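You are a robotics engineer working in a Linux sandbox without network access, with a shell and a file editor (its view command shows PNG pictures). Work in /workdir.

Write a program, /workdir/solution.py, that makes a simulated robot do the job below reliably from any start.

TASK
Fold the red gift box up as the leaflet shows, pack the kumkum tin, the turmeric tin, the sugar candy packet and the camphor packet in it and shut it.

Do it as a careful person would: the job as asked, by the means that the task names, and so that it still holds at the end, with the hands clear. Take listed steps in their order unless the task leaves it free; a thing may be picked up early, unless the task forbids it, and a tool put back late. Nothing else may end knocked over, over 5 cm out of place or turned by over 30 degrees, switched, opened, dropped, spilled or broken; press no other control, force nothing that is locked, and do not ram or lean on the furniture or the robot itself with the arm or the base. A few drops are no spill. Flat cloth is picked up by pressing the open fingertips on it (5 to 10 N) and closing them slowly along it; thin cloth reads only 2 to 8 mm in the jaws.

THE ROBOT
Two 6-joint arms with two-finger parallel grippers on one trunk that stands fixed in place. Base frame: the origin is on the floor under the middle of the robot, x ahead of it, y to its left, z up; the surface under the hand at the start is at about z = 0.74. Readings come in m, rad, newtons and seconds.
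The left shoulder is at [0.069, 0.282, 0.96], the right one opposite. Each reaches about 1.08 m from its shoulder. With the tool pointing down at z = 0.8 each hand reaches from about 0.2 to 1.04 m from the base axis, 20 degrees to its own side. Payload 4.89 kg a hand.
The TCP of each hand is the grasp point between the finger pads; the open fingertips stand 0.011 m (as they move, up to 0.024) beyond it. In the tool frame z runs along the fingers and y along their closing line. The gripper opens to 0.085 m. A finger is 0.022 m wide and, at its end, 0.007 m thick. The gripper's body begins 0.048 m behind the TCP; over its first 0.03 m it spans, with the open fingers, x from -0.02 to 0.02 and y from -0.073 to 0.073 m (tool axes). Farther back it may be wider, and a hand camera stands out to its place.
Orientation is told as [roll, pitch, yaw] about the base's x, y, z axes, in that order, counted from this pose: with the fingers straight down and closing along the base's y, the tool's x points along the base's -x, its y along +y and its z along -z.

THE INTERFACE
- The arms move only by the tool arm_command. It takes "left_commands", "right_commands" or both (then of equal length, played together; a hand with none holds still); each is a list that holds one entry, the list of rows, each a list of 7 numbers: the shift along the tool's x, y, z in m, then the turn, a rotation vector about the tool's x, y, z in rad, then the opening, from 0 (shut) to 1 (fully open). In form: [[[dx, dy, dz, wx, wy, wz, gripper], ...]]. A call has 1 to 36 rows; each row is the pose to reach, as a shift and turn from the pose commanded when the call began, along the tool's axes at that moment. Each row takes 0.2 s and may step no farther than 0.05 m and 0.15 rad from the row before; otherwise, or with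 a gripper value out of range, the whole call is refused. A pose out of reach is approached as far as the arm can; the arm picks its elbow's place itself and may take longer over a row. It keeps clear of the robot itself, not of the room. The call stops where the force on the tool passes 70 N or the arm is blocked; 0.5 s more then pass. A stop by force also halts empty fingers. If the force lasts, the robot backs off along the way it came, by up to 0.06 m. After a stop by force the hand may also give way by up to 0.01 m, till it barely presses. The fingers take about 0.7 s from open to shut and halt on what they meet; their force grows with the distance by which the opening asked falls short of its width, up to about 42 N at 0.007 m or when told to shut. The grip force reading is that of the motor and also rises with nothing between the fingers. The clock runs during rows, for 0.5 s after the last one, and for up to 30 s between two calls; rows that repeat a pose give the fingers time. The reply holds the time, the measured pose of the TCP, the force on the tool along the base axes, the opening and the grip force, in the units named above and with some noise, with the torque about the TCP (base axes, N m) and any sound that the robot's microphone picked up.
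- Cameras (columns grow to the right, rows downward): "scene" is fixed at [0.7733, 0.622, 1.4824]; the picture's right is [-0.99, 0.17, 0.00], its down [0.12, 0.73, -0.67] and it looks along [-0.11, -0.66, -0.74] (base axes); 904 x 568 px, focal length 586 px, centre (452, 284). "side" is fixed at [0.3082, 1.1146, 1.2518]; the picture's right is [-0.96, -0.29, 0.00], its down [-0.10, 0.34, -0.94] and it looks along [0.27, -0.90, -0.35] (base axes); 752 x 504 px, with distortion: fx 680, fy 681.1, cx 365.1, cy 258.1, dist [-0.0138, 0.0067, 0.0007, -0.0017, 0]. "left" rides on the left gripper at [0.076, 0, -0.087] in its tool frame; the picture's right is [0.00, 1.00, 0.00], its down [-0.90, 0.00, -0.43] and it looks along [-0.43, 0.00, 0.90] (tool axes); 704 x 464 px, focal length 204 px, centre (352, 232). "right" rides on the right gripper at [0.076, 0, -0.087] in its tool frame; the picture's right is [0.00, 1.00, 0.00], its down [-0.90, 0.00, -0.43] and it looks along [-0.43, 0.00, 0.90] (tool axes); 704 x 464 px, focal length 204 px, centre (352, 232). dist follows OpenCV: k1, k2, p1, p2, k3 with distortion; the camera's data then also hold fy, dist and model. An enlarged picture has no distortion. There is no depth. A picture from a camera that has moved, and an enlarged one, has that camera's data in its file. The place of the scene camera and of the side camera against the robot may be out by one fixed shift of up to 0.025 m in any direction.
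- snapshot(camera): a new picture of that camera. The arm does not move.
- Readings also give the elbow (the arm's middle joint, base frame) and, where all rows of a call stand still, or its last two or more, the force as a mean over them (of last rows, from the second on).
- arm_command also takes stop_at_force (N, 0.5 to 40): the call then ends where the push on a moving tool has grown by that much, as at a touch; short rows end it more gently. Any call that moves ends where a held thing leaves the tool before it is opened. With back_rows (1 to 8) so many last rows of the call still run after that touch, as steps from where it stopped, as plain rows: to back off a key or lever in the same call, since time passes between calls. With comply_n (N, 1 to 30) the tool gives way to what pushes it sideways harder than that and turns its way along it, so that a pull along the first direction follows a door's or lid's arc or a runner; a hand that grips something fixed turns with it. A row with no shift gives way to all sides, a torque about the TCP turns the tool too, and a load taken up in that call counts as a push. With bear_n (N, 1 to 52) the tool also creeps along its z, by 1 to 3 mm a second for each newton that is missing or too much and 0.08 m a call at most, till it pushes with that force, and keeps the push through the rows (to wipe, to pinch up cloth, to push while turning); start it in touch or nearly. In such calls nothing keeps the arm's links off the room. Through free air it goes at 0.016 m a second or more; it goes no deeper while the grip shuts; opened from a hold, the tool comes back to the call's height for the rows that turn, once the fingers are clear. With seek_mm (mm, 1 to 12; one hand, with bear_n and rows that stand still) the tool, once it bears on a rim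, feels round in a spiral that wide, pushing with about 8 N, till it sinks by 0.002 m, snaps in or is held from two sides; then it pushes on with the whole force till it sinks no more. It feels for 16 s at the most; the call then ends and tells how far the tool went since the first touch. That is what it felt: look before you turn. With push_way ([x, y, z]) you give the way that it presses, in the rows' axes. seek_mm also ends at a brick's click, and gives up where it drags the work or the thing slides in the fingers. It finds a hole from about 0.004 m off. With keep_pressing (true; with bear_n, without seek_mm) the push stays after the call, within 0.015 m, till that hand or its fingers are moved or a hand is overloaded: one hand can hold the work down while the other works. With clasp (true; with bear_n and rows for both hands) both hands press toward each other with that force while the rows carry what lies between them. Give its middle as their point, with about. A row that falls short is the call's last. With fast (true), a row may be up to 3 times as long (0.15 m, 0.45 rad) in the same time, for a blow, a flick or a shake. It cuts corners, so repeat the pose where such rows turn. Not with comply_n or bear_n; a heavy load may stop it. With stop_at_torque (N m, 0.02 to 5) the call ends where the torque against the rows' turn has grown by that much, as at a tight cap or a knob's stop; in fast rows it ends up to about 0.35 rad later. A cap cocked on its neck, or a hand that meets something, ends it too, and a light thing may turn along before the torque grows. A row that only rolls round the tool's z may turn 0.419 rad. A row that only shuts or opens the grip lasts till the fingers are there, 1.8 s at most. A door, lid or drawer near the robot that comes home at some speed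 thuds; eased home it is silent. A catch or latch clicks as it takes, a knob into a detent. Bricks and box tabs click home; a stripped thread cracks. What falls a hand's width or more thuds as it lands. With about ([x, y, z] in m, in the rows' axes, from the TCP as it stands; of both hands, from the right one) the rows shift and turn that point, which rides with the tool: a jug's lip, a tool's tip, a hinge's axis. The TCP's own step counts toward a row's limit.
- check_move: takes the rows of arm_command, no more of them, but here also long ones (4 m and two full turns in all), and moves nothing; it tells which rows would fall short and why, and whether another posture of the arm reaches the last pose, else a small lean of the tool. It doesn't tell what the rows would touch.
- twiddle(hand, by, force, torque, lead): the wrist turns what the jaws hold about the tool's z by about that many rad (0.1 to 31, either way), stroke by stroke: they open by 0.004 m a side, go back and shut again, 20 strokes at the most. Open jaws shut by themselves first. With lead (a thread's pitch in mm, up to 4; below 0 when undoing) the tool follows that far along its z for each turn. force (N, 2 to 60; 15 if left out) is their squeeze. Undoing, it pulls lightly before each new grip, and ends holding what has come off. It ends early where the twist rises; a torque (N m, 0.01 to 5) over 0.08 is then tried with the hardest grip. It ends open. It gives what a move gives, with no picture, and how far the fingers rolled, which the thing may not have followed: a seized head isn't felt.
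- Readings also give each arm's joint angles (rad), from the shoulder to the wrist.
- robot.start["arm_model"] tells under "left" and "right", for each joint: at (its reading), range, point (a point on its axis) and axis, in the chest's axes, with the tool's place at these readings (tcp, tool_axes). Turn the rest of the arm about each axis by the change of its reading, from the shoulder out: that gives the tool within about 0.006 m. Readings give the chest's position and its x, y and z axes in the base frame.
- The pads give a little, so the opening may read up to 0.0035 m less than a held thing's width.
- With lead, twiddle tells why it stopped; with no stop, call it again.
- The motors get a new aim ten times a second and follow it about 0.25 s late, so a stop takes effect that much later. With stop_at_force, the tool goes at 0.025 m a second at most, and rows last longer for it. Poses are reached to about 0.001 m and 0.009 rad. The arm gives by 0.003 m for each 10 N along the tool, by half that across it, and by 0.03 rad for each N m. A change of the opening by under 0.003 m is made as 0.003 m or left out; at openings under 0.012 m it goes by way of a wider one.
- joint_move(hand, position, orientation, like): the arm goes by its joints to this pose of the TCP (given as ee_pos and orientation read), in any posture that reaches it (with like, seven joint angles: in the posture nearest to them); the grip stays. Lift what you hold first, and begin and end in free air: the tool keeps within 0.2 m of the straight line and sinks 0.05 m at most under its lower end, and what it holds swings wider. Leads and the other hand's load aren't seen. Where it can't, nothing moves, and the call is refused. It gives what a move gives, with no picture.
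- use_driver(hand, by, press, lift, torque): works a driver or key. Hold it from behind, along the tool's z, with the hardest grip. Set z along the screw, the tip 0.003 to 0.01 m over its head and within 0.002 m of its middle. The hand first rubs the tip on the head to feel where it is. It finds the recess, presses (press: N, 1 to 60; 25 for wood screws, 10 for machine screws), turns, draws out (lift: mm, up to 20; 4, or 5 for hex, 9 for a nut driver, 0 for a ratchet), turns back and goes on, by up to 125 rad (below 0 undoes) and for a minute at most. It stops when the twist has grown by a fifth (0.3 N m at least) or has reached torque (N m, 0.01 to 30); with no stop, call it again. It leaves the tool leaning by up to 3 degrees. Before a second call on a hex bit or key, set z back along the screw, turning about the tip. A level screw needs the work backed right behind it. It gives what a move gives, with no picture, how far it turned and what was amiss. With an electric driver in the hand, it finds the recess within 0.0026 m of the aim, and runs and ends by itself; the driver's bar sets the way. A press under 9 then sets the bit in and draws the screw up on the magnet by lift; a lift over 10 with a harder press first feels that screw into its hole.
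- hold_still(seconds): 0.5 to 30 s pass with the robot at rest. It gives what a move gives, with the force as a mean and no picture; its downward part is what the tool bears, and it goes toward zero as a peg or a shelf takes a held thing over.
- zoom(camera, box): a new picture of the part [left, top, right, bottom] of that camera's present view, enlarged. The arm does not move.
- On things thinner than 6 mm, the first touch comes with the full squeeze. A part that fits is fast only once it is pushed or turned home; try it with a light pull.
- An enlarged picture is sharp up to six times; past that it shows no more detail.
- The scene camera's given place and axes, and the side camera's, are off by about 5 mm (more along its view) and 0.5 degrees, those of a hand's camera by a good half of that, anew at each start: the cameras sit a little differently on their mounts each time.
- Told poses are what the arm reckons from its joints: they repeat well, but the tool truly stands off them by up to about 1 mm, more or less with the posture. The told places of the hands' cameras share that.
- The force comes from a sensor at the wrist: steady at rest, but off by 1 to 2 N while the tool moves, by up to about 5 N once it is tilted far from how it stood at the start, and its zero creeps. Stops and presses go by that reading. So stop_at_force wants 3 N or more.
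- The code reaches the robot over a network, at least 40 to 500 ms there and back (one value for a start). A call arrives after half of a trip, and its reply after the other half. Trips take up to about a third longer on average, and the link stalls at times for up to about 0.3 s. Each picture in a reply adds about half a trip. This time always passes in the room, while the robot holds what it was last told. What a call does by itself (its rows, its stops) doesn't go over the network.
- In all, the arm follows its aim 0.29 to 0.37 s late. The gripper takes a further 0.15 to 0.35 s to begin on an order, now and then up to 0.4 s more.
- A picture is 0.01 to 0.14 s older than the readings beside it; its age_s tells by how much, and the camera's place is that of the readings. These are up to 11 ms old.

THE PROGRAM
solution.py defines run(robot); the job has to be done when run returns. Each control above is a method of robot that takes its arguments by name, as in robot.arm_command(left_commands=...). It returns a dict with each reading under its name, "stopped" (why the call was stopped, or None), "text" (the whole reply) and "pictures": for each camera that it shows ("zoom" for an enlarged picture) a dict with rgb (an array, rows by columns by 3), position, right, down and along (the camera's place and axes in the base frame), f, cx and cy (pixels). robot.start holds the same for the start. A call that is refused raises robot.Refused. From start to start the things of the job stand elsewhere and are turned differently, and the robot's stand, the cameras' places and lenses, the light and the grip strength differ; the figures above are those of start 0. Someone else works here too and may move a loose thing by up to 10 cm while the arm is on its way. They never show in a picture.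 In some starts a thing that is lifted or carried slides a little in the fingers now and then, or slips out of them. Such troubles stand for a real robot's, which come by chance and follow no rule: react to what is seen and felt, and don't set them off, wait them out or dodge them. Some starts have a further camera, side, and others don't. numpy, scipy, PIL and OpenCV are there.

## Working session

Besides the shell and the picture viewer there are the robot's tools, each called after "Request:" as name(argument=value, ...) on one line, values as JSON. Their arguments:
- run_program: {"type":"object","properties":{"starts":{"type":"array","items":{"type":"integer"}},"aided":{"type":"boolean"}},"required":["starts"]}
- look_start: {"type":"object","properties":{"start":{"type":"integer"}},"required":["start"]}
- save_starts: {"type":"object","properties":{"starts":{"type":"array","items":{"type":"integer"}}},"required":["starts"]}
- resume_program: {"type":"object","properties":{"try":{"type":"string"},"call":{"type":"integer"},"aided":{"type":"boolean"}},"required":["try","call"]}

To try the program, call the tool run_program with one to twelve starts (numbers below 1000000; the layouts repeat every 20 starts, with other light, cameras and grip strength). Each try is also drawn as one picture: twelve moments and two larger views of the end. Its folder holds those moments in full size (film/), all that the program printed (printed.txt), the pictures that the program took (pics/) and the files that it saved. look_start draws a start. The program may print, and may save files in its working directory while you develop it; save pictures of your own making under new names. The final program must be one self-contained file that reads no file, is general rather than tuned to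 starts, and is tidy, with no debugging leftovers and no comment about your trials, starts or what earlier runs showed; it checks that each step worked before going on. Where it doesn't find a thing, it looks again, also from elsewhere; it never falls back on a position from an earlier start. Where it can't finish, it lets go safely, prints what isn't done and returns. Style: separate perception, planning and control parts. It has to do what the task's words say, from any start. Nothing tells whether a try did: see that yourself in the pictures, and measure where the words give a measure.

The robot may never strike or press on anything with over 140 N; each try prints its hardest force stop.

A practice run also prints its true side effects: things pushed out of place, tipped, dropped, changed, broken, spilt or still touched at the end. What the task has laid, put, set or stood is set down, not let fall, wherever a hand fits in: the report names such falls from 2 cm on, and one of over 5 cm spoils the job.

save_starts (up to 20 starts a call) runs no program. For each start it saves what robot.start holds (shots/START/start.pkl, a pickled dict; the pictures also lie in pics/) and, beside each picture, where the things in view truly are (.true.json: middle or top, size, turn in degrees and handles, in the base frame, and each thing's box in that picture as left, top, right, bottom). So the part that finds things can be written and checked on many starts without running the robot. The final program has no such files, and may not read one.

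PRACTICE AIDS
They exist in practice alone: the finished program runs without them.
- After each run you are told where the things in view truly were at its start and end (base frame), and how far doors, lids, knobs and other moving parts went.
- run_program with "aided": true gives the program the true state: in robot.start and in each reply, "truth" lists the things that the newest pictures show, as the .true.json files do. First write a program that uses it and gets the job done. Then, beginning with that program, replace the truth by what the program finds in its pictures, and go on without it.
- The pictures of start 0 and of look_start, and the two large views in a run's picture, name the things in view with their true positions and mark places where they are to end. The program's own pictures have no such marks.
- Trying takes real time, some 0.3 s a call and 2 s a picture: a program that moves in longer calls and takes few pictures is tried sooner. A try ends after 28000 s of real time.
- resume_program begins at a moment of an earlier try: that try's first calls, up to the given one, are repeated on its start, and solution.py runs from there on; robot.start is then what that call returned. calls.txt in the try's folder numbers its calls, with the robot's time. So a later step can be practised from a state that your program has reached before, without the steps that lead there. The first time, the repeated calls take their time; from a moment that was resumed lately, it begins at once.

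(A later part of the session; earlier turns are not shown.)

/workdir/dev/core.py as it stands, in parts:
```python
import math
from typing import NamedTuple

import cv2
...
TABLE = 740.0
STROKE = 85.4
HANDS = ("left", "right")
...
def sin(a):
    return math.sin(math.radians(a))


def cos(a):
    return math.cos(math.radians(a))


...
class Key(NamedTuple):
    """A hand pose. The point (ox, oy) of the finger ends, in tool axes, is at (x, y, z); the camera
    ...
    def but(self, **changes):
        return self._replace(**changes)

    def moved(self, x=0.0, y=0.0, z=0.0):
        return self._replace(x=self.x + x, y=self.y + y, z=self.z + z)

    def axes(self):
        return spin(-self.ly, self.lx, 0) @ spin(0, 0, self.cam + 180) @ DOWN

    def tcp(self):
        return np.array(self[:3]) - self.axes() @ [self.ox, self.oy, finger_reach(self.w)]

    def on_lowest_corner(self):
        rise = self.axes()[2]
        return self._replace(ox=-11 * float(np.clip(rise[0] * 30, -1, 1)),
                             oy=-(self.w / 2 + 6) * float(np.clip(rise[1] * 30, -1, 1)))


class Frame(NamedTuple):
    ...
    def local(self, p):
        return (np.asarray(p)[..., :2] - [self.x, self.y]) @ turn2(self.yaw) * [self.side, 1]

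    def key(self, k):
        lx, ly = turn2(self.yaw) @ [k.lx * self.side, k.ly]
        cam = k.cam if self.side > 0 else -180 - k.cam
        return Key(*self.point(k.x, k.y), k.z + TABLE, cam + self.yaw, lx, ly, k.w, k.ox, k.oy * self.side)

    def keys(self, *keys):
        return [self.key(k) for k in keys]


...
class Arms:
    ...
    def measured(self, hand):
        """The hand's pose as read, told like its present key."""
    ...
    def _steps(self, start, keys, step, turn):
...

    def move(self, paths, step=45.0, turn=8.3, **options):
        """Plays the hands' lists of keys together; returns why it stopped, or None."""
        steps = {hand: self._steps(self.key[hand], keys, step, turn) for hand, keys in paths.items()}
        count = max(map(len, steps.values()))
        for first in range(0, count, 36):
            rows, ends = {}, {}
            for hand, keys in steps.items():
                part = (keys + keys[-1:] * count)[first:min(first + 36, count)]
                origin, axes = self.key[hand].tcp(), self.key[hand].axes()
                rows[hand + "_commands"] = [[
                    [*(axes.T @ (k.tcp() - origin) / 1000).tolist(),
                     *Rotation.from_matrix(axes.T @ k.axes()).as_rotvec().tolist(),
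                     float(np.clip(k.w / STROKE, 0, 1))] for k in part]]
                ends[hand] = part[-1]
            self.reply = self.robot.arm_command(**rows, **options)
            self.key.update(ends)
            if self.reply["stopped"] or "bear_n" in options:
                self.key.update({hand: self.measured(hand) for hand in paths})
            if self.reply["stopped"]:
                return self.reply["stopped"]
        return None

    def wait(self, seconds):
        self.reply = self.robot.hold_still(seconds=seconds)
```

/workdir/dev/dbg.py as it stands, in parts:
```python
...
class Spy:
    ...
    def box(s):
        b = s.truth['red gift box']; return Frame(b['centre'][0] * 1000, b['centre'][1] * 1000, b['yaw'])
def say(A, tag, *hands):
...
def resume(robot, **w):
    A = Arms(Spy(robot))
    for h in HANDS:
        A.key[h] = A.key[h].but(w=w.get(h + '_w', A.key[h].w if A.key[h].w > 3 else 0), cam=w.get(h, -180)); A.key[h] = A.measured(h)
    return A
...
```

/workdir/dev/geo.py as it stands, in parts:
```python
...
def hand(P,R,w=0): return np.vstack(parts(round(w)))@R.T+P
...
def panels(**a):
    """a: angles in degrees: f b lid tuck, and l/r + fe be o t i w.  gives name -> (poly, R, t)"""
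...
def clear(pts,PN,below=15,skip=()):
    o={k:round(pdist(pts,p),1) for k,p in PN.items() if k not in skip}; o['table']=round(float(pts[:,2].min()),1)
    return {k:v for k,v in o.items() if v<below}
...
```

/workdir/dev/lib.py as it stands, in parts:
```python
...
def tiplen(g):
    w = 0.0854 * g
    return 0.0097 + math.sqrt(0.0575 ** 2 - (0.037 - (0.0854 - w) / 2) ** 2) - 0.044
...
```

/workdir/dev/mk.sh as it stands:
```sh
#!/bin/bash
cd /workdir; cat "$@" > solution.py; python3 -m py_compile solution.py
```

```bash
cd /workdir && for r in 006 007 008 009 010 011 012 013; do echo == $r; head -c 900 runs/${r}_start8/printed.txt; done; ls runs/021_start19/film
```

```text
== 006
STOP 3 stopped in row 5 (right hand): the force on the tool changed by as much as was asked; the commanded pose now lies on the row's line, as far along as the tool got
[3] hold t=6.3 right p=[ 0.6878 -0.0226  0.7693] err=[0. 0. 0.] F=[-0.3  0.7  2.4] w=0.0
[5] hold t=8.9 right p=[ 0.6877 -0.0224  0.7687] err=[-0.1  0.2  3.4] F=[-2.37  0.5   9.  ] w=0.0
[6] z 2 t=10.5 left p=[0.5589 0.1211 0.7664] err=[-0.1765 -0.0131  0.1832] F=[-0.2   0.55  0.01] w=0.0
[7] z 1 t=12.0 left p=[0.5585 0.1212 0.7654] err=[-0.5765  0.0869  0.1832] F=[-0.37  0.34  0.18] w=0.0
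[8] z 0 t=13.6 left p=[0.5586 0.1212 0.7648] err=[-0.4765  0.0869  0.5832] F=[-0.28  0.11  0.04] w=0.0
[9] z -1 t=15.2 left p=[0.5585 0.1213 0.7637] err=[-0.5765  0.1869  0.4832] F=[ 0.21  0.11 -0.04] w=0.0
[10] z -2 t=16.8 left p=[0.5593 0.1217 0.763 ] err=[0.2235 0.5869 0.7832] F=[ 0.87 -0.11  1.3 ] w=0.0
[11] off table t=18.3 left p=== 007
STOP 3 stopped in row 5 (right hand): the force on the tool changed by as much as was asked; the commanded pose now lies on the row's line, as far along as the tool got
[5] hold tip=[-25.4  29.9   5.5] F=[ 1.1 -3.5 15.6]
[7] y -122.0 tip=[ -25.4 -122.6   -0.2] F=[ 0.  -0.2 -0.2]
[8] y -121.0 tip=[ -25.5 -122.5   -0.1] F=[-0.5 -3.1  0.1]
[9] y -120.0 tip=[ -25.1 -122.1   -0.1] F=[-1.5 -4.2  0.5]
[10] y -119.0 tip=[ -25.2 -121.4   -0.1] F=[-0.2 -6.   0.9]
[11] y -118.0 tip=[ -25.2 -121.    -0.1] F=[-0.4 -6.9  1.2]
[12] a 2 tip=[ -25.1 -120.9    1. ] F=[-0.5 -6.1 -0.9] 1.1
[13] a 4 tip=[ -25.  -120.5    2.1] F=[-0.6 -6.  -1.2] 2.2
[14] a 6 tip=[ -25.1 -120.7    4. ] F=[-0.6 -5.9 -2. ] 4.2
[15] a 10 tip=[ -25.1 -119.8    7.6] F=[-0.1 -6.1 -2. ] 7.8
[16] a 15 tip=[ -25.6 -119.    11.5] F=[-0.1 -6.8 -2.1] 9.4
[17] a 20 tip=[ -25.2 -118.4   13.9] F=[-1.  -6.8 -2.3] 9.9
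[18] a 30 tip=[ -25.3 -11== 008
STOP 3 stopped in row 5 (right hand): the force on the tool changed by as much as was asked; the commanded pose now lies on the row's line, as far along as the tool got
[5] hold tip=[-15.1   0.2   7.1] F=[ 2.2 -6.4 24.4]
[7] y tip=[ -25.2 -121.5    0.4] F=[-0.6 -7.4  2. ]
[8] a 4 tip=[ -25.3 -121.3    2.6] F=[-0.2 -6.2 -1. ] 2.4
[9] a 8 tip=[ -25.2 -120.7    5.7] F=[-0.5 -5.6 -2.1] 5.6
[10] a 12 tip=[ -25.2 -119.9    8.5] F=[-1.2 -6.6 -2.9] 8.6
[11] a 16 tip=[ -24.1 -116.6   13.5] F=[ 0.3 -0.  -0.3] 0.0
[12] a 20 tip=[ -24.8 -115.4   17. ] F=[ 0.3 -0.1 -0.7] 0.0
[13] a 30 tip=[ -24.6 -111.3   22.9] F=[-0.4  0.1 -0.5] 0.0
[14] a 45 tip=[ -25.  -103.2   31.5] F=[-0.3  0.  -0.2] 0.0
[15] a 60 tip=[-24.5 -89.2  34.5] F=[-0.5  0.3 -0.4] 0.0
[16]    off tip=[ -24.6 -119.6   34.6] F=[-0.7  0.4 -0.1] 0.0
[17] a 75 tip=[-25.  -78.3  34.6] F=[-0.4 -0.   0.5] 0.0
[18]    off tip=[ -24.6 -108.    34== 009
STOP 3 stopped in row 5 (right hand): the force on the tool changed by as much as was asked; the commanded pose now lies on the row's line, as far along as the tool got
[5] hold tip=[-15.2   0.3   7.2] F=[ 1.9 -5.9 24.5]
[7] y tip=[ -24.8 -118.8   -0.8] F=[ -1.1 -11.3   2.5]
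[8] a 4 tip=[ -24.8 -118.9    1. ] F=[ -0.4 -10.9  -0.4] 1.8
[9] a 8 tip=[ -24.9 -118.4    4.5] F=[ -1.  -11.2  -1.4] 5.4
[10] a 12 tip=[ -25.2 -117.6    7.8] F=[-0.8 -9.9 -2.2] 8.8
[11] a 16 tip=[ -25.  -117.2   11.2] F=[-0.3 -9.  -2.7] 12.3
[12] a 20 tip=[ -25.  -116.1   14. ] F=[-0.2 -9.  -2.6] 14.2
[13] a 30 tip=[ -25.2 -109.1   22.4] F=[-0.2  0.1 -0. ] 0.0
[14] a 45 tip=[ -25.1 -100.7   31.1] F=[-0.8 -0.  -0. ] 0.0
[15] a 60 tip=[-24.5 -89.3  34.2] F=[-0.6  0.2 -0.3] 0.0
[16]    off tip=[ -25.2 -119.4   34. ] F=[-0.3  0.4 -0.1] 0.0
[17] a 75 tip=[-24.6 -78.5  34.8] F=[-0.5  0.2 -0. ] 0.0
[18]    off tip=[ -25.  == 010
STOP 3 stopped in row 5 (right hand): the force on the tool changed by as much as was asked; the commanded pose now lies on the row's line, as far along as the tool got
[5] hold tip=[ 9.4 -0.1  7.1] F=[ 1.9 -5.7 24.8]
[7] A in tip=[   1.8 -124.1   -0.1] F=[ -0.2 -10.2   2.7] 0.0
[8] A up tip=[   0.8 -120.1    5. ] F=[ 0.  -0.1 -0.2] 0.0
[9] swap tip=[  -1.2 -118.2    5.3] F=[0.7 0.9 1.8] 0.0
[10] a 12 tip=[   0.3 -114.9    4.2] F=[-0.1  0.3  0.1] 0.0
[11] a 20 tip=[  -0.3 -111.9    9.2] F=[-0.5  0.2  0.3] 0.0
[12] a 30 tip=[   0.5 -106.8   15.8] F=[-0.7  0.4 -0.5] 0.0
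[13] a 45 tip=[  0.2 -99.3  26.1] F=[-0.2 -0.1 -0.3] 0.0
[14] a 60 tip=[ -0.2 -88.1  33.1] F=[-0.1  0.4 -0.4] 0.0
[15]    off tip=[  -0.4 -127.8   33. ] F=[-0.6  0.7 -0.2] 0.0
[16] a 75 tip=[ -0.3 -77.1  32.6] F=[-0.6 -0.   0.1] 0.0
[17]    off tip=[   0.1 -116.9   33.3] F=[-0.9  0.1  0.4] 0.0
[18] a 90 tip=[  0.1 -67.4  32== 011
v0 1.0:0.5 -1.2:0.2 -1.3:2.6 -1.3:7.8 -1.3:13.6 0.0
v1 1.0:0.2 -0.9:0.8 -1.2:2.9 -1.3:8.3 -1.3:13.8 0.0857
v.5 0.9:-0.0 -1.2:0.2 -1.3:2.6 -1.4:7.7 -1.4:13.7 0.0432
x20 0.3:0.1 -0.7:0.0 -0.9:2.5 -1.0:8.7 -1.0:17.1 0.0
x45 0.2:0.3 -0.6:0.4 -0.7:5.8 -0.7:9.1 -0.6:17.8 0.0
y20 0.2:0.5 -0.8:0.4 -2.0:2.1 -2.0:5.9 -2.1:14.0 0.0
y45 0.4:0.1 -0.8:-0.3 -2.4:1.8 -2.4:6.7 -2.4:17.0 0.0
== 012
[5] hold tip=[-15.2   0.2   8.2] F=[ 2.7 -6.9 28.2]
side 0:0.0(4,-1.9) 2:1.0(3,1.1) 4:2.7(2,1.8) 6:3.7(3,1.1) 8:0.8(1,0.9) 10:0.8(-0,0.9) 12:0.8(-0,0.6) 15:0.8(-0,0.7) 18:0.8(-0,0.5)
  rest 0.8
side yaw 0:0.8(1,-2.8) 2:0.8(-0,-0.0) 4:0.8(-0,0.1) 6:0.8(-0,0.0) 8:0.8(-0,0.2) 10:0.8(-0,0.2) 12:0.8(0,0.2) 15:0.8(-0,0.6) 18:0.8(-0,0.4)
  rest 0.8
side out 0:0.8(1,-2.7) 2:0.7(0,0.2) 4:0.7(-0,0.1) 6:0.7(0,0.7) 8:0.7(-0,0.8) 10:0.7(0,0.6) 12:0.7(0,0.1) 15:0.7(0,0.5) 18:0.7(-0,0.4)
  rest 0.7
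back 0:0.7(2,-3.3) 2:0.7(-0,-0.3) 4:0.7(-0,0.6) 6:0.7(0,0.3) 8:0.7(0,0.6) 10:0.7(0,0.6) 12:0.7(-0,0.8) 15:0.7(-0,0.2) 18:0.7(1,0.6)
  rest 0.7
back out 0:0.7(2,-3.1) 2:0.7(0,-0.2) 4:0.7(0,0.3) 6:0.7(-0,0.0) 8:0.7(-0,0.1) 10:0.7(-0,-0.0) 12:0.7(-0,0.1) 15:0.7(0,0.4) 18:0.7(0,0.2)
  rest 0.7
back yaw 0:0.7(4,-6.4) 2:0.7(0,-0.6) 4:0.7(0,0.3) 6:0.7(0,-0.1) 8:0.7(-0,-0.1) 10:0.7(-0,0.5) 12:0.7(-0,0.2) 15:0.7(-0,0== 013
[5] hold tip=[-15.4  -0.2   8.1] F=[ 2.9 -6.7 28.1]
[8] bear tip=[ -25.6 -121.     0.3] F=[-0.6 -7.   1.7]
side 1.9(10,0.8) 4.5(10,1.6) 8.2(10,1.7) 10.7(8,2.7) 12.2(9,2.8) 0.1(0,0.6)
  rest 0.1
[19] bear tip=[ -24.8 -120.2   -0.1] F=[ 0.3 -5.5  2.8]
[]
side yaw 1.5(10,0.7) 4.3(10,0.9) 7.4(9,1.8) 10.4(8,2.9) 11.7(9,0.3) 0.1(1,0.8)
  rest 0.1
[30] bear tip=[ -25.1 -113.3   -0.2] F=[-0.5 -6.3  3.2]
back 0.9(10,-0.0) 3.6(10,1.3) 6.6(10,1.9) 10.0(10,2.3) 13.5(10,1.8) 0.1(0,0.2)
  rest 0.1
[41] bear tip=[ -25.4 -108.     2.5] F=[-0.2 -2.2  4.1]
back out 0.0(0,0.1) 0.0(0,0.5)
  rest 0.0
[48] bear tip=[ -25.7 -117.7   -0. ] F=[ -1.5 -10.2   2.8]
side 1.2(14,0.7) 3.8(14,1.2) 6.6(14,1.4) 10.3(13,1.8) 13.4(14,1.6) 16.7(14,0.9) 20.3(13,1.0) 23.3(14,0.3)
  rest 5.9
00_0s.png
01_0s.png
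02_8s.png
03_8s.png
04_14s.png
05_14s.png
06_20s.png
07_20s.png
08_25s.png
09_25s.png
10_30s.png
11_30s.png
```

```bash
cd /workdir && cat > tmp/s1.py <<'E'
import sys; sys.path.insert(0,'/workdir/dev')
from geo import *
from core import Key,sin,cos
def HK(k): return hand(k.tcp()+k.axes()@[0,0,tiplen(k.w/85.4)*1000],k.axes(),k.w)
if __name__=='__main__':
  for k in (Key(-5,-15,3,-90,-25,-8),Key(-5,-20,3,-90,-25,-12),Key(-5,-20,3,-100,-22,-12)):
    for b,l in((90,8),(100,8)): print(k[:6],b,clear(HK(k.on_lowest_corner()),panels(f=78,b=b,lid=l),skip=('floor',)))
  for k in (Key(-135,-20,3,-90,-40,-10),Key(-140,-20,3,-90,-45,-10),Key(-140,-10,3,-120,-40,0),Key(-140,-10,3,-180+360,-40,0),Key(-142,-10,3,-90,-35,-20)):
    print(k[:6],[clear(HK(k.on_lowest_corner()),panels(f=78,b=b,lid=8),skip=('floor','lo','lt','li'),below=20) for b in (110,125,138)])
E
python3 tmp/s1.py
```

```text
(-5, -15, 3, -90, -25, -8) 90 {'lid': 5.9, 'lw': 10.6, 'table': 2.6}
(-5, -15, 3, -90, -25, -8) 100 {'lid': -1.5, 'tuck': -1.4, 'lw': 5.7, 'table': 2.6}
(-5, -20, 3, -90, -25, -12) 90 {'table': 2.6}
(-5, -20, 3, -90, -25, -12) 100 {'lid': -1.5, 'tuck': 12.9, 'lw': 7.0, 'table': 2.6}
(-5, -20, 3, -100, -22, -12) 90 {'table': 2.7}
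(-5, -20, 3, -100, -22, -12) 100 {'lid': -1.5, 'tuck': 6.7, 'table': 2.7}
(-135, -20, 3, -90, -40, -10) [{'lw': 13.9, 'table': 2.4}, {'lw': 9.1, 'table': 2.4}, {'lw': 9.2, 'table': 2.4}]
(-140, -20, 3, -90, -45, -10) [{'table': 2.3}, {'table': 2.3}, {'table': 2.3}]
(-140, -10, 3, -120, -40, 0) [{'table': 2.4}, {'lw': 8.3, 'table': 2.4}, {'lbe': 15.7, 'lw': 16.0, 'table': 2.4}]
(-140, -10, 3, 180, -40, 0) [{'table': 3.0}, {'table': 3.0}, {'lbe': 18.5, 'lw': 19.8, 'table': 3.0}]
(-142, -10, 3, -90, -35, -20) [{'lw': 18.1, 'table': 2.4}, {'lw': 6.6, 'table': 2.4}, {'lbe': 16.2, 'lw': 7.5, 'table': 2.4}]
```

```bash
cd /workdir && cat > dev/f2.py <<'E'
def lidkey(a, r=182, x=60, off=15):
    return Key(x, 56.3 + r * cos(a) + off * sin(a), 1.5 + r * sin(a) - off * cos(a), -180, 50, 0, 0, 11)
def run(robot):
    A = resume(robot); spy = A.robot; b = spy.box()
    hold = Key(0, -20, 3, -90, -25, -12).on_lowest_corner()
    def edge(a, o, dz=0): return Key(15, 56.3 + (213.7 - o) * cos(a) + 1.5 * sin(a), dz + (213.7 - o) * sin(a), -90, 0, 0, 0, 11)
    A.move({'left': b.keys(hold.moved(z=80), hold.moved(z=8)), 'right': b.keys(edge(0, -8).but(y=-50, x=120, z=120), edge(0, -8).moved(z=120), edge(0, -8).moved(z=10))})
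    A.move({'left': b.keys(*[hold.moved(z=-10)] * 2), 'right': b.keys(*[edge(0, -8, -2)] * 2)}, step=6); say(A, 'hold', *HANDS)
    dz = A.measured('right').z - TABLE - .3
    A.move({'right': b.keys(*[edge(0, 2.5, dz)] * 2)}, step=4); say(A, 'in', 'right')
    for lo, hi in ((2, 6), (8, 16), (20, 28)):
        A.move({'right': b.keys(*[edge(a, 2.5 + min(a, 15) * .1, dz) for a in range(lo, hi + 1, 2)])}, step=10); say(A, f'a{hi}', 'right')
    A.move({'right': b.keys(edge(28, -3, dz), edge(20, -25))}); say(A, 'off', 'right')
    A.move({'right': b.keys(lidkey(20, x=130), lidkey(8, x=110).but(z=19), lidkey(8, x=85).but(z=19))}); say(A, 'side', 'right')
    A.move({'right': b.keys(lidkey(10, x=68).but(z=20), lidkey(15), lidkey(30))}, step=12); say(A, 'under', 'right')
    A.move({'right': b.keys(*[lidkey(a) for a in range(40, 91, 10)])}, step=20); say(A, '90', *HANDS)
    A.move({'right': b.keys(*[lidkey(a) for a in range(80, 29, -10)])}); say(A, 'back', 'right')
    hold2 = Key(-140, -20, 3, -90, -42, -8).on_lowest_corner()
    A.move({'left': b.keys(hold.moved(z=10), hold.moved(z=65), hold2.moved(z=65), hold2.moved(z=8))})
    A.move({'left': b.keys(*[hold2.moved(z=-10)] * 2)}, step=6); say(A, 'hold2', 'left')
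    for lo, hi in ((40, 70), (80, 120), (130, 130), (138, 138), (143, 143)):
        A.move({'right': b.keys(*[lidkey(a) for a in range(lo, hi + 1, 10)])}, step=25); say(A, f'a{hi}', 'right')
    A.wait(3); say(A, 'held', 'right')
    A.move({'right': b.keys(*[lidkey(a) for a in range(130, 69, -10)], lidkey(65, x=140))}); say(A, 'off', *HANDS)
    A.move({'left': b.keys(hold2.moved(z=8), hold2.moved(z=90))}); say(A, 'free')
E
dev/mk.sh dev/core.py dev/dbg.py dev/f2.py
```

```text
(no output)
```

Request:
resume_program(try="021_start19", call=13, aided=true)

```text
start 19: the program ran to its end; ended at 82 s after 21 calls; force stops 0; side effects: none; picture: runs/022_start19/film.png
truly, at the start (base frame, m): red gift box middle [0.545, -0.045, 0.741], turned -82.0 degrees; kumkum tin middle [0.494, 0.258, 0.752], turned -173.0 degrees; red gift box inside top [0.549, -0.044, 0.743], turned -82.0 degrees; turmeric tin middle [0.793, 0.18, 0.752], turned -133.0 degrees; sugar candy packet middle [0.529, -0.378, 0.752], turned -49.0 degrees; camphor packet middle [0.72, -0.213, 0.751], turned 140.0 degrees; red gift box right inner wall middle [0.571, -0.225, 0.741], turned to 0.0 degrees (shut 90.0, open 0.0); red gift box right wall top middle [0.567, -0.195, 0.741], turned to 0.0 degrees (shut 90.0, open 0.0); red gift box right outer wall middle [0.562, -0.165, 0.741], turned to -0.0 degrees (shut 90.0, open 0.0); red gift box right front ear middle [0.48, -0.17, 0.741], turned to -0.0 degrees (shut 90.0, open 0.0); red gift box right back ear middle [0.643, -0.147, 0.741], turned to 0.0 degrees (shut 90.0, open 0.0); red gift box left inner wall middle [0.52, 0.135, 0.741], turned to 0.0 degrees (shut 90.0, open 0.0); red gift box front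 wall middle [0.462, -0.057, 0.741], turned to 0.0 degrees (shut 90.0, open 0.0); red gift box left back ear middle [0.611, 0.08, 0.741], turned to 0.0 degrees (shut 90.0, open 0.0); red gift box left lid wing middle [0.697, 0.08, 0.741], turned to 0.0 degrees (shut 90.0, open 0.0); red gift box left wall top middle [0.524, 0.105, 0.741], turned to 0.0 degrees (shut 90.0, open 0.0)
truly, at the end (base frame, m): red gift box middle [0.526, -0.018, 0.742], turned -88.0 degrees; kumkum tin middle [0.494, 0.258, 0.752], turned -173.0 degrees; red gift box inside top [0.53, -0.018, 0.743], turned -88.0 degrees; turmeric tin middle [0.793, 0.18, 0.752], turned -133.0 degrees; sugar candy packet middle [0.529, -0.378, 0.752], turned -49.0 degrees; camphor packet middle [0.72, -0.213, 0.751], turned 140.0 degrees; red gift box left front ear middle [0.46, 0.095, 0.767], turned to -1.3 degrees (shut 90.0, open 0.0); red gift box left wall top middle [0.522, 0.134, 0.742], turned to 1.2 degrees (shut 90.0, open 0.0); red gift box left inner wall middle [0.521, 0.164, 0.742], turned to -0.0 degrees (shut 90.0, open 0.0); red gift box left outer wall middle [0.523, 0.103, 0.742], turned to -0.0 degrees (shut 90.0, open 0.0); red gift box left back ear middle [0.605, 0.099, 0.742], turned to 0.0 degrees (shut 90.0, open 0.0); red gift box right lid wing middle [0.697, -0.115, 0.743], turned to 0.2 degrees (shut 90.0, open 0.0); red gift box front wall middle [0.464, -0.02, 0.768], turned to 77.6 degrees (shut 90.0, open 0.0); red gift box right back ear middle [0.613, -0.13, 0.742], turned to 0.1 degrees (shut 90.0, open 0.0); red gift box back wall middle [0.611, -0.015, 0.742], turned to -0.0 degrees (shut 90.0, open 0.0); red gift box left lid wing middle [0.691, 0.089, 0.743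], turned to 0.2 degrees (shut 90.0, open 0.0)
truly, parts that move: red gift box right inner wall turns from 90 (shut) to 0 (open) degrees: 0 at the start, 0 to 0 on the way, 0 at the end; red gift box right wall top turns from 90 (shut) to 0 (open) degrees: 0 at the start, 0 to 0.2 on the way, 0.2 at the end; red gift box right outer wall turns from 90 (shut) to 0 (open) degrees: -0 at the start, -0 to -0 on the way, 0 at the end; red gift box right front ear turns from 90 (shut) to 0 (open) degrees: -0 at the start, -1.6 to -0 on the way, -1.3 at the end; red gift box right back ear turns from 90 (shut) to 0 (open) degrees: 0 at the start, 0 to 0.1 on the way, 0.1 at the end; red gift box left inner wall turns from 90 (shut) to 0 (open) degrees: 0 at the start, 0 to 0 on the way, -0 at the end; red gift box front wall turns from 90 (shut) to 0 (open) degrees: 0 at the start, 0 to 135.2 on the way, 77.6 at the end; red gift box left back ear turns from 90 (shut) to 0 (open) degrees: 0 at the start, 0 to 0 on the way, 0 at the end
[2] 36s hold l:[ -0.1 -20.5   1.5] e8.5 F[-2.  -2.7 19.8] w0 r:[ 14.9 278.2   2.5] e4.5 F[ 1.2 -2.   8.9] w0 box([0.526, -0.018, 0.741], -88.0, 0) f=78 rfe=-1 lfe=-1
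[3] 38s in r:[ 15.2 270.8   2.6] e3.3 F[-0.6 11.   0. ] w0 
[4] 39s a6 r:[ 15.3 269.1  25.2] e3.4 F[0.3 9.7 0. ] w0 b=3 lid=4
[5] 41s a16 r:[ 15.4 261.5  61.1] e3.4 F[0.6 9.1 1. ] w0 b=7 lid=11 tuck=3
[6] 44s a28 r:[ 15.3 244.1 101.3] e2.1 F[0.9 6.6 1.2] w0 b=14 lid=18 tuck=5
[7] 45s off r:[ 14.6 280.5  81.2] e0.8 F[0.3 0.8 0.5] w0 b=0 tuck=0
[8] 49s side r:[ 84.8 238.4  19. ] e0.3 F[-1.1 -0.1 -0.1] w0 lid=2
[9] 52s under r:[ 60.1 221.3  79.1] e0.4 F[-2.  -0.4 -0.8] w0 
[10] 56s 90 l:[  0.1 -20.6   1.5] e8.5 F[-1.  -4.3 19.8] w0 r:[ 59.1  71.3 183.5] e0.9 F[-1.6 -0.1 -0.8] w0 
[11] 58s back r:[ 59.9 221.4  79.6] e0.1 F[-1.7 -0.4 -0.2] w0 
[13] 63s hold2 l:[-140.   -20.2    1.6] e8.6 F[ 0.2 -3.  24.7] w0 box([0.526, -0.018, 0.742], -88.0, 0) lt=1
[14] 66s a70 r:[ 59.7 132.1 167.6] e0.6 F[-1.7  0.1 -1.1] w0 
[15] 68s a120 r:[ 60.2 -21.6 166.5] e0.3 F[-1.8  0.2  0.1] w0 
[16] 70s a130 r:[ 59.9 -49.2 150.4] e0.2 F[-1.8 -0.1 -0.3] w0 
[17] 72s a138 r:[ 59.8 -68.7 134.4] e0.4 F[-1.7 -0.1 -0.3] w0 
[18] 73s a143 r:[ 60.3 -80.1 122.9] e0.3 F[-1.9 -0.3 -0.8] w0 
[19] 77s held r:[ 60.1 -81.2 122.9] e0.2 F[-1.8 -0.3 -0.5] w0 box([0.527, -0.018, 0.742], -88.0, 0) 
[20] 80s off l:[-140.1  -20.9    1.5] e8.5 F[-0.2 -2.2 24.7] w0 r:[139.2 146.  160.8] e1.0 F[-2.  -0.5 -0.7] w0 
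[21] 81s free box([0.526, -0.018, 0.742], -88.0, 0)
```

```bash
cd /workdir && cat > dev/f2.py <<'E'
def run(robot):
    A = resume(robot); spy = A.robot; b = spy.box()
    hold = Key(0, -20, 3, -90, -25, -12).on_lowest_corner()
    L = 213.7; dz = 0
    def edge(a, o, cam=-84, lx=0): return Key(-20, 56.3 + (L - o) * cos(a) + 1.5 * sin(a), dz + (L - o) * sin(a), cam, lx, 0, 50, 11, 30)
    def deep(a, d=22):
        if a <= 90: return Key(15, 56.3 + (L - 1) * cos(a) + 1.5 * sin(a), (L - 1) * sin(a) - d, -90, 10, 0, 0, 11, 0)
        return Key(15, 56.3 + (L - d) * cos(a) + 1.5 * sin(a), 1.5 + (L - d) * sin(a) - 1.5 * cos(a), -90, 10, 0, 0, 11, 0)
    A.move({'left': b.keys(hold.moved(z=80), hold.moved(z=8)), 'right': b.keys(edge(0, -8).but(y=-50, x=120, z=120), edge(0, -8).moved(z=120), edge(0, -8).moved(z=10))})
    A.move({'left': b.keys(*[hold.moved(z=-10)] * 2), 'right': b.keys(*[edge(0, -8).moved(z=-2)] * 2)}, step=6); say(A, 'hold', *HANDS)
    dz = A.measured('right').z - TABLE - .5
    A.move({'right': b.keys(*[edge(0, 2.5)] * 2)}, step=4); say(A, 'in', 'right')
    L = b.local(A.measured('right')[:2])[1] - 56.3
    A.move({'right': b.keys(edge(0, 1.7), edge(2, 1.8), edge(7, 2.1, lx=11), edge(13, 2.5, lx=22))}, step=10); say(A, 'A', 'right')
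    A.move({'right': b.keys(edge(13, 2.5, -88, 22), edge(13, -1.5, -92, 22))}, turn=3); say(A, 'swap', 'right')
    for lo, hi in ((16, 22), (26, 34)):
        A.move({'right': b.keys(*[edge(a, -3, -92, 22) for a in range(lo, hi + 1, 2)])}, step=15); say(A, f'a{hi}', 'right')
    A.move({'right': b.keys(*[deep(a) for a in range(45, 56, 5)])}, step=15); say(A, '55', 'right')
    A.move({'right': b.keys(*[deep(a) for a in range(60, 91, 10)])}, step=25); say(A, '90', *HANDS)
    A.move({'right': b.keys(*[deep(a) for a in range(80, 29, -10)])}); say(A, 'back', 'right')
    hold2 = Key(-140, -20, 3, -90, -42, -8).on_lowest_corner()
    A.move({'left': b.keys(hold.moved(z=10), hold.moved(z=65), hold2.moved(z=65), hold2.moved(z=8))})
    A.move({'left': b.keys(*[hold2.moved(z=-10)] * 2)}, step=6); say(A, 'hold2', 'left')
    for lo, hi in ((40, 70), (80, 120), (130, 130), (138, 138), (143, 143)):
        A.move({'right': b.keys(*[deep(a) for a in range(lo, hi + 1, 10)])}, step=25); say(A, f'a{hi}', 'right')
    A.wait(3); say(A, 'held', 'right')
    A.move({'right': b.keys(*[deep(a) for a in range(130, 69, -10)], deep(68).moved(z=50))}); say(A, 'off', *HANDS)
    A.move({'left': b.keys(hold2.moved(z=8), hold2.moved(z=90))}); say(A, 'free')
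E
dev/mk.sh dev/core.py dev/dbg.py dev/f2.py
```

```text
(no output)
```

Request:
resume_program(try="021_start19", call=13, aided=true)

```text
start 19: the program ran to its end; ended at 78 s after 20 calls; force stops 0; side effects: none; picture: runs/023_start19/film.png
truly, at the start (base frame, m): red gift box middle [0.545, -0.045, 0.741], turned -82.0 degrees; kumkum tin middle [0.494, 0.258, 0.752], turned -173.0 degrees; red gift box inside top [0.549, -0.044, 0.743], turned -82.0 degrees; turmeric tin middle [0.793, 0.18, 0.752], turned -133.0 degrees; sugar candy packet middle [0.529, -0.378, 0.752], turned -49.0 degrees; camphor packet middle [0.72, -0.213, 0.751], turned 140.0 degrees; red gift box right inner wall middle [0.571, -0.225, 0.741], turned to 0.0 degrees (shut 90.0, open 0.0); red gift box right wall top middle [0.567, -0.195, 0.741], turned to 0.0 degrees (shut 90.0, open 0.0); red gift box right outer wall middle [0.562, -0.165, 0.741], turned to -0.0 degrees (shut 90.0, open 0.0); red gift box right front ear middle [0.48, -0.17, 0.741], turned to -0.0 degrees (shut 90.0, open 0.0); red gift box right back ear middle [0.643, -0.147, 0.741], turned to 0.0 degrees (shut 90.0, open 0.0); red gift box left inner wall middle [0.52, 0.135, 0.741], turned to 0.0 degrees (shut 90.0, open 0.0); red gift box front wall middle [0.462, -0.057, 0.741], turned to 0.0 degrees (shut 90.0, open 0.0); red gift box left back ear middle [0.611, 0.08, 0.741], turned to 0.0 degrees (shut 90.0, open 0.0); red gift box left lid wing middle [0.697, 0.08, 0.741], turned to 0.0 degrees (shut 90.0, open 0.0); red gift box left wall top middle [0.524, 0.105, 0.741], turned to 0.0 degrees (shut 90.0, open 0.0)
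truly, at the end (base frame, m): red gift box middle [0.489, -0.021, 0.742], turned -102.0 degrees; kumkum tin middle [0.494, 0.258, 0.752], turned -173.0 degrees; red gift box inside top [0.493, -0.021, 0.743], turned -102.0 degrees; turmeric tin middle [0.793, 0.18, 0.752], turned -133.0 degrees; sugar candy packet middle [0.529, -0.378, 0.752], turned -49.0 degrees; camphor packet middle [0.72, -0.213, 0.751], turned 140.0 degrees; red gift box tuck flap middle [0.596, -0.043, 0.919], turned to 1.5 degrees (shut 90.0, open 0.0); red gift box left front ear middle [0.451, 0.105, 0.767], turned to -1.3 degrees (shut 90.0, open 0.0); red gift box left wall top middle [0.52, 0.128, 0.742], turned to 0.7 degrees (shut 90.0, open 0.0); red gift box left lid wing middle [0.604, 0.059, 0.843], turned to 0.0 degrees (shut 90.0, open 0.0); red gift box left inner wall middle [0.527, 0.158, 0.742], turned to -0.0 degrees (shut 90.0, open 0.0); red gift box left outer wall middle [0.514, 0.098, 0.742], turned to -0.0 degrees (shut 90.0, open 0.0); red gift box left back ear middle [0.582, 0.077, 0.763], turned to 0.0 degrees (shut 90.0, open 0.0); red gift box lid middle [0.583, -0.04, 0.842], turned to 22.9 degrees (shut 90.0, open 0.0); red gift box front wall middle [0.428, -0.008, 0.768], turned to 77.1 degrees (shut 90.0, open 0.0); red gift box back wall middle [0.559, -0.035, 0.765], turned to 57.1 degrees (shut 90.0, open 0.0)
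truly, parts that move: red gift box right inner wall turns from 90 (shut) to 0 (open) degrees: 0 at the start, 0 to 0 on the way, 0 at the end; red gift box right wall top turns from 90 (shut) to 0 (open) degrees: 0 at the start, 0 to 0 on the way, 0 at the end; red gift box right outer wall turns from 90 (shut) to 0 (open) degrees: -0 at the start, -0 to 0.3 on the way, 0.3 at the end; red gift box right front ear turns from 90 (shut) to 0 (open) degrees: -0 at the start, -1.4 to -0 on the way, -1.3 at the end; red gift box right back ear turns from 90 (shut) to 0 (open) degrees: 0 at the start, 0 to 0.1 on the way, 0.1 at the end; red gift box left inner wall turns from 90 (shut) to 0 (open) degrees: 0 at the start, 0 to 0 on the way, -0 at the end; red gift box front wall turns from 90 (shut) to 0 (open) degrees: 0 at the start, 0 to 77.7 on the way, 77.1 at the end; red gift box left back ear turns from 90 (shut) to 0 (open) degrees: 0 at the start, 0 to 0 on the way, 0 at the end
[2] 36s hold l:[  0.1 -21.1   1.5] e8.5 F[-2.1 -2.8 19.9] w0 r:[-20.7 277.6   2.4] e4.5 F[-0.3  0.3  8.4] w51 box([0.527, -0.018, 0.741], -88.0, 0) f=78 rfe=-1 lfe=-1
[3] 38s in r:[-20.7 269.7   2.4] e3.3 F[-1.   9.2  1.4] w50 
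[4] 40s A r:[-20.1 265.2  49.1] e2.2 F[-1.5  6.3 -0.1] w50 box([0.526, -0.018, 0.741], -88.0, 0) b=6 lid=8 tuck=2
[5] 42s swap r:[-20.6 267.4  49.5] e1.2 F[-0.7  2.9  0.3] w50 
[6] 44s a22 r:[-20.5 258.4  82.4] e1.0 F[-0.8  2.4 -1.1] w50 b=12 lid=11 tuck=3
[7] 46s a34 r:[-20.5 236.4 123.3] e0.5 F[ 0.2  2.3 -0.8] w50 box([0.527, -0.018, 0.741], -88.0, 0) b=22 lid=14 tuck=4
[8] 49s 55 r:[ 14.4 179.9 151.9] e1.1 F[-0.2  2.  -0.7] w0 box([0.526, -0.018, 0.741], -88.0, 0) b=24 lid=38 tuck=5
STOP 9 stopped in row 7 (right hand): the held thing left the tool; the commanded pose is now the measured one
[9] 52s 90 l:[  0.4 -19.6   2.5] e9.5 F[-0.7 -0.3  4.4] w0 r:[ 14.6  62.7 191.1] e0.0 F[-0.5  1.8 -0.1] w0 box([0.526, -0.018, 0.742], -88.0, 0) b=54 lid=46
[10] 54s back r:[ 14.9 242.1  84.7] e0.3 F[-0.6  0.1  0.3] w0 box([0.526, -0.018, 0.741], -88.0, 0) b=22 lid=20 tuck=1
[12] 59s hold2 l:[-139.4  -19.5    2.1] e9.1 F[-0.3 -0.3  5.1] w0 
[13] 62s a70 r:[ 11.4 134.7 178.1] e1.0 F[-0.6  1.6 -0.7] w0 box([0.523, -0.019, 0.743], -89.0, 1) lid=34
[14] 64s a120 r:[ 13.9   0.8 168.8] e0.4 F[-1.3  1.8  0.7] w0 box([0.49, -0.021, 0.742], -102.0, 0) lid=46
[15] 66s a130 r:[ 19.8 -24.5 150.3] e0.7 F[-1.2  1.5  0.5] w0 box([0.489, -0.021, 0.742], -102.0, 0) lid=44
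[16] 68s a138 r:[ 24.9 -43.7 131.8] e0.6 F[-1.1  1.   1.7] w0 lid=43
[17] 69s a143 r:[ 27.2 -54.  118.9] e0.6 F[-1.4  1.6  1.1] w0 
[18] 73s held r:[ 27.2 -54.1 119. ] e0.6 F[-0.8  1.3  1.2] w0 lid=41
[19] 76s off l:[-141.   -17.3    2.1] e9.1 F[-0.3 -0.7  4.9] w0 r:[-29.6 172.6 225.4] e0.5 F[-0.4 -0.3  0. ] w0 b=57 lid=23
[20] 77s free
```

```bash
cd /workdir && python3 - <<'E'
import re
s=open('dev/core.py').read()
a=s.index('    def move(self'); b=s.index('    def wait(')
s=s[:a]+'''    def _play(self, steps, options):
        rows = {}
        for hand, keys in steps.items():
            origin, axes = self.key[hand].tcp(), self.key[hand].axes()
            rows[hand + "_commands"] = [[
                [*(axes.T @ (k.tcp() - origin) / 1000).tolist(),
                 *Rotation.from_matrix(axes.T @ k.axes()).as_rotvec().tolist(),
                 float(np.clip(k.w / STROKE, 0, 1))] for k in keys]]
        self.reply = self.robot.arm_command(**rows, **options)
        stopped = self.reply["stopped"]
        if not stopped:
            self.key.update({hand: keys[-1] for hand, keys in steps.items()})
            return None, len(next(iter(steps.values())))
        row = re.search(r"row (\\d+)", stopped)
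        done = int(row.group(1)) if row else len(next(iter(steps.values())))
        self.key.update({hand: keys[min(done, len(keys)) - 1] for hand, keys in steps.items()})
        for hand in HANDS if "measured one" in stopped else steps:
            self.key[hand] = self.measured(hand)
        return stopped, done

    def move(self, paths, step=45.0, turn=8.3, carrying=False, **options):
        """Plays the hands' lists of keys together; returns why it stopped, or None."""
        steps = {hand: self._steps(self.key[hand], keys, step, turn) for hand, keys in paths.items()}
        while any(steps.values()):
            count = min(36, max(map(len, steps.values())))
            aims = {hand: (steps.get(hand) or [self.key[hand]])[-1] for hand in HANDS}
            stopped, done = self._play({hand: (keys + [aims[hand]] * count)[:count]
                                        for hand, keys in steps.items()}, options)
            steps = {hand: keys[done:] for hand, keys in steps.items()}
            if stopped and (carrying or "left the tool" not in stopped):
                return stopped
            if stopped:
                # Card that slides off the fingers counts as a lost load: go on, the other hand too.
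                for hand in HANDS:
                    rest = steps.get(hand) or [aims[hand]]
                    steps[hand] = self._steps(self.key[hand], rest[:1], step, turn) + rest[1:]
        return None

'''+s[b:]
s=s.replace('import math\n','import math\nimport re\n')
open('dev/core.py','w').write(s)
E
cat > dev/f2.py <<'E'
def run(robot):
    A = resume(robot); spy = A.robot; b = spy.box()
    hold = Key(0, -20, 3, -90, -25, -12).on_lowest_corner()
    L = 213.7; dz = 0
    def edge(a, o, cam=-84, lx=0): return Key(-25, 56.3 + (L - o) * cos(a) + 1.5 * sin(a), dz + (L - o) * sin(a), cam, lx, 0, 60, 11, 35)
    def deep(a, x=38):
        d = np.interp(a, [14, 30, 70, 90], [27, 24, 16, 14])
        if a <= 90: return Key(x, 56.3 + (L - 1) * cos(a) + 1.5 * sin(a) + 2.5, dz + (L - 1) * sin(a) - d, -93, 23, 0, 60, 11, -35)
        return Key(x, 56.3 + (L - 20) * cos(a) + 2.5 * sin(a), 1.5 + (L - 20) * sin(a) - 1.5 * cos(a), -93, 23, 0, 60, 11, -35)
    A.move({'left': b.keys(hold.moved(z=80), hold.moved(z=8)), 'right': b.keys(edge(0, -8).but(y=-50, x=120, z=120), edge(0, -8).moved(z=120), edge(0, -8).moved(z=10))})
    A.move({'left': b.keys(*[hold.moved(z=-10)] * 2), 'right': b.keys(*[edge(0, -8).moved(z=-2)] * 2)}, step=6); say(A, 'hold', *HANDS)
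    dz = A.measured('right').z - TABLE - .5
    A.move({'right': b.keys(*[edge(0, 2.5)] * 2)}, step=4); say(A, 'in', 'right')
    L = b.local(A.measured('right')[:2])[1] - 56.3
    A.move({'right': b.keys(edge(0, 1.7), edge(2, 1.8), edge(7, 2.0, lx=11), edge(13, 2.2, lx=23))}, step=10); say(A, 'A', 'right')
    A.move({'right': b.keys(edge(13, 2.2, -88, 23), deep(13.5))}, turn=3); say(A, 'swap', 'right')
    for lo, hi in ((16, 22), (26, 34), (40, 50), (56, 70), (76, 90)):
        A.move({'right': b.keys(*[deep(a) for a in range(lo, hi + 1, 2)])}, step=15); say(A, f'a{hi}', 'right')
    A.move({'right': b.keys(*[deep(a, 0) for a in range(80, 29, -10)])}); say(A, 'back', 'right')
    hold2 = Key(-140, -20, 3, -90, -42, -8).on_lowest_corner()
    A.move({'left': b.keys(hold.moved(z=10), hold.moved(z=65), hold2.moved(z=65), hold2.moved(z=8))})
    A.move({'left': b.keys(*[hold2.moved(z=-10)] * 2)}, step=6); say(A, 'hold2', 'left')
    for lo, hi in ((40, 70), (80, 120), (130, 130), (138, 138), (143, 143)):
        A.move({'right': b.keys(*[deep(a, 0) for a in range(lo, hi + 1, 10)])}, step=25); say(A, f'a{hi}', 'right')
    A.wait(3); say(A, 'held', 'right')
    A.move({'right': b.keys(*[deep(a, 0) for a in range(130, 69, -10)], deep(68, 0).moved(z=50))}); say(A, 'off', *HANDS)
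    A.move({'left': b.keys(hold2.moved(z=8), hold2.moved(z=90))}); say(A, 'free')
E
dev/mk.sh dev/core.py dev/dbg.py dev/f2.py
```

```text
(no output)
```

Request:
resume_program(try="021_start19", call=13, aided=true)

```text
start 19: the program ran to its end; ended at 81 s after 21 calls; force stops 0; side effects: none; picture: runs/024_start19/film.png
truly, at the start (base frame, m): red gift box middle [0.545, -0.045, 0.741], turned -82.0 degrees; kumkum tin middle [0.494, 0.258, 0.752], turned -173.0 degrees; red gift box inside top [0.549, -0.044, 0.743], turned -82.0 degrees; turmeric tin middle [0.793, 0.18, 0.752], turned -133.0 degrees; sugar candy packet middle [0.529, -0.378, 0.752], turned -49.0 degrees; camphor packet middle [0.72, -0.213, 0.751], turned 140.0 degrees; red gift box right inner wall middle [0.571, -0.225, 0.741], turned to 0.0 degrees (shut 90.0, open 0.0); red gift box right wall top middle [0.567, -0.195, 0.741], turned to 0.0 degrees (shut 90.0, open 0.0); red gift box right outer wall middle [0.562, -0.165, 0.741], turned to -0.0 degrees (shut 90.0, open 0.0); red gift box right front ear middle [0.48, -0.17, 0.741], turned to -0.0 degrees (shut 90.0, open 0.0); red gift box right back ear middle [0.643, -0.147, 0.741], turned to 0.0 degrees (shut 90.0, open 0.0); red gift box left inner wall middle [0.52, 0.135, 0.741], turned to 0.0 degrees (shut 90.0, open 0.0); red gift box front wall middle [0.462, -0.057, 0.741], turned to 0.0 degrees (shut 90.0, open 0.0); red gift box left back ear middle [0.611, 0.08, 0.741], turned to 0.0 degrees (shut 90.0, open 0.0); red gift box left lid wing middle [0.697, 0.08, 0.741], turned to 0.0 degrees (shut 90.0, open 0.0); red gift box left wall top middle [0.524, 0.105, 0.741], turned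 to 0.0 degrees (shut 90.0, open 0.0)
truly, at the end (base frame, m): red gift box middle [0.527, -0.018, 0.742], turned -88.0 degrees; kumkum tin middle [0.494, 0.258, 0.752], turned -173.0 degrees; red gift box inside top [0.531, -0.018, 0.743], turned -88.0 degrees; turmeric tin middle [0.793, 0.18, 0.752], turned -133.0 degrees; sugar candy packet middle [0.529, -0.378, 0.752], turned -49.0 degrees; camphor packet middle [0.72, -0.213, 0.751], turned 140.0 degrees; red gift box tuck flap middle [0.624, -0.015, 0.926], turned to 1.5 degrees (shut 90.0, open 0.0); red gift box left front ear middle [0.46, 0.095, 0.767], turned to -1.3 degrees (shut 90.0, open 0.0); red gift box left lid wing middle [0.605, 0.087, 0.85], turned to 0.0 degrees (shut 90.0, open 0.0); red gift box left wall top middle [0.522, 0.134, 0.742], turned to 1.2 degrees (shut 90.0, open 0.0); red gift box left inner wall middle [0.521, 0.164, 0.742], turned to 0.0 degrees (shut 90.0, open 0.0); red gift box left outer wall middle [0.523, 0.103, 0.742], turned to -0.0 degrees (shut 90.0, open 0.0); red gift box left back ear middle [0.586, 0.099, 0.767], turned to -1.4 degrees (shut 90.0, open 0.0); red gift box lid middle [0.608, -0.015, 0.849], turned to 1.3 degrees (shut 90.0, open 0.0); red gift box front wall middle [0.464, -0.02, 0.768], turned to 77.6 degrees (shut 90.0, open 0.0); red gift box back wall middle [0.59, -0.016, 0.768], turned to 76.2 degrees (shut 90.0, open 0.0)
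truly, parts that move: red gift box right inner wall turns from 90 (shut) to 0 (open) degrees: 0 at the start, 0 to 0 on the way, 0 at the end; red gift box right wall top turns from 90 (shut) to 0 (open) degrees: 0 at the start, 0 to 0 on the way, 0 at the end; red gift box right outer wall turns from 90 (shut) to 0 (open) degrees: -0 at the start, -0 to -0 on the way, 0 at the end; red gift box right front ear turns from 90 (shut) to 0 (open) degrees: -0 at the start, -1.4 to -0 on the way, -1.4 at the end; red gift box right back ear turns from 90 (shut) to 0 (open) degrees: 0 at the start, 0 to 0.1 on the way, 0.1 at the end; red gift box left inner wall turns from 90 (shut) to 0 (open) degrees: 0 at the start, 0 to 0 on the way, 0 at the end; red gift box front wall turns from 90 (shut) to 0 (open) degrees: 0 at the start, 0 to 77.7 on the way, 77.6 at the end; red gift box left back ear turns from 90 (shut) to 0 (open) degrees: 0 at the start, -1.5 to 0 on the way, -1.4 at the end
[2] 36s hold l:[  0.3 -20.4   1.4] e8.5 F[ 0.  -4.5 20. ] w0 r:[-25.6 278.2   2.4] e4.4 F[ 0.6 -2.1  8. ] w61 box([0.526, -0.018, 0.741], -88.0, 0) f=78 rfe=-1 lfe=-1
[3] 38s in r:[-25.5 270.5   2.4] e3.1 F[-2.6  9.7  0.4] w61 
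[4] 40s A r:[-25.1 264.9  49.8] e1.8 F[-1.1  5.7 -0.6] w60 b=7 lid=8 tuck=2
[5] 42s swap r:[ 37.1 267.   24.4] e1.1 F[-0.5  0.2 -0.6] w60 lid=6
[6] 44s a22 r:[ 37.6 257.3  56.3] e0.5 F[-0.9  2.3 -1.2] w60 b=12 lid=10 tuck=3
[7] 46s a34 r:[ 37.3 236.7  97.8] e0.7 F[-0.   2.2 -0.9] w60 b=21 lid=14 tuck=4
[8] 49s a50 r:[ 37.6 197.3 145. ] e0.6 F[-0.4  2.  -0.4] w60 b=37
[9] 52s a70 r:[ 37.5 132.2 186. ] e0.5 F[-1.7  1.4 -1.1] w60 box([0.527, -0.018, 0.741], -88.0, 0) b=59 lid=13
[10] 55s a90 r:[ 37.1  59.6 201. ] e0.9 F[-0.8  1.6 -0.2] w60 b=81 lid=11
[11] 57s back r:[ -0.7 242.8  85.1] e1.0 F[-1.1 -0.2  0.2] w60 b=35 lid=1 tuck=1
[13] 62s hold2 l:[-139.9  -21.     1.6] e8.6 F[ 0.2 -3.  24.3] w0 box([0.527, -0.018, 0.742], -88.0, 0) lt=1
[14] 65s a70 r:[ -0.3 132.3 185.8] e0.6 F[-0.9  1.  -0.9] w60 b=65 lid=5
[15] 68s a120 r:[ -0.4 -38.9 170.5] e0.8 F[-1.4  1.4  0.2] w60 b=114 lid=8
[16] 69s a130 r:[ -0.  -66.8 151.5] e0.8 F[-1.1  1.3  0. ] w60 b=124
[17] 71s a138 r:[ -0.4 -86.7 132.9] e0.8 F[-1.   1.1  0.6] w60 
[18] 72s a143 r:[ -0.  -97.9 119.8] e0.4 F[-1.8  1.3  1. ] w60 lbe=-1 lid=11
[19] 76s held r:[  0.2 -98.  119.6] e0.4 F[-1.5  0.8  1. ] w60 
[20] 79s off l:[-140.   -20.8    1.6] e8.6 F[ 0.2 -2.6 24.1] w0 r:[ -0.6 139.1 232.8] e0.7 F[-0.8 -0.3 -0.2] w60 b=76 lid=1
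[21] 81s free
```

```bash
cd /workdir
cat > tmp/s2.py <<'E'
import sys; sys.path.insert(0,'/workdir/tmp')
from s1 import *
def ear(f,be,r=33,W=77):
    m=1.5+6*abs(cos(be))+np.interp(be,[0,50],[7,0]); psi=np.interp(be,[60,140],[0,18])
    return Key(90+r*cos(be)+m*sin(be), f*(56.3+20*cos(W)-r*sin(be)+m*cos(be)),25,-180-f*psi,55*cos(psi),-f*55*sin(psi),0,11)
for f,n in((1,'rbe'),(-1,'rfe')):
  for be in (-20,0,30,60,90,120,140,155):
    a=dict(f=78,b=76,rbe=85 if f<0 else 0); a[n]=max(be,0); print(n,be,clear(HK(ear(f,be)),panels(**a),below=12))
E
python3 tmp/s2.py; tail -3 runs/024_start19/calls.txt
```

```text
rbe -20 {'rbe': 0.6, 'table': 7.0}
rbe 0 {'rbe': -1.4, 'ro': 11.6, 'table': 7.0}
rbe 30 {'rbe': 0.4, 'ro': 4.0, 'rt': 7.9, 'ri': 11.8, 'table': 7.0}
rbe 60 {'rbe': -0.7, 'ro': 4.0, 'table': 7.0}
rbe 90 {'floor': 10.7, 'rbe': -0.8, 'ro': 4.0, 'table': 7.0}
rbe 120 {'floor': 4.0, 'rbe': 1.3, 'ro': 4.5, 'table': 7.0}
rbe 140 {'floor': 4.0, 'rbe': 1.5, 'ro': 6.8, 'table': 7.0}
rbe 155 {'floor': 4.0, 'rbe': 1.1, 'ro': 9.8, 'table': 7.0}
rfe -20 {'rfe': 1.9, 'table': 7.0}
rfe 0 {'rfe': -1.4, 'ro': 11.6, 'table': 7.0}
rfe 30 {'rfe': 1.3, 'ro': 4.0, 'rt': 7.9, 'ri': 11.8, 'table': 7.0}
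rfe 60 {'rfe': -0.4, 'ro': 4.0, 'table': 7.0}
rfe 90 {'floor': 10.7, 'rfe': -0.8, 'ro': 4.0, 'table': 7.0}
rfe 120 {'floor': 4.0, 'rfe': 1.0, 'ro': 4.5, 'table': 7.0}
rfe 140 {'floor': 4.0, 'rfe': 0.9, 'rbe': 9.4, 'ro': 6.8, 'table': 7.0}
rfe 155 {'floor': 4.0, 'f': 10.9, 'rfe': 0.5, 'rbe': 8.4, 'ro': 9.8, 'table': 7.0}
32 76.2 s hold_still
33 79.1 s arm_command
34 80.8 s arm_command
```

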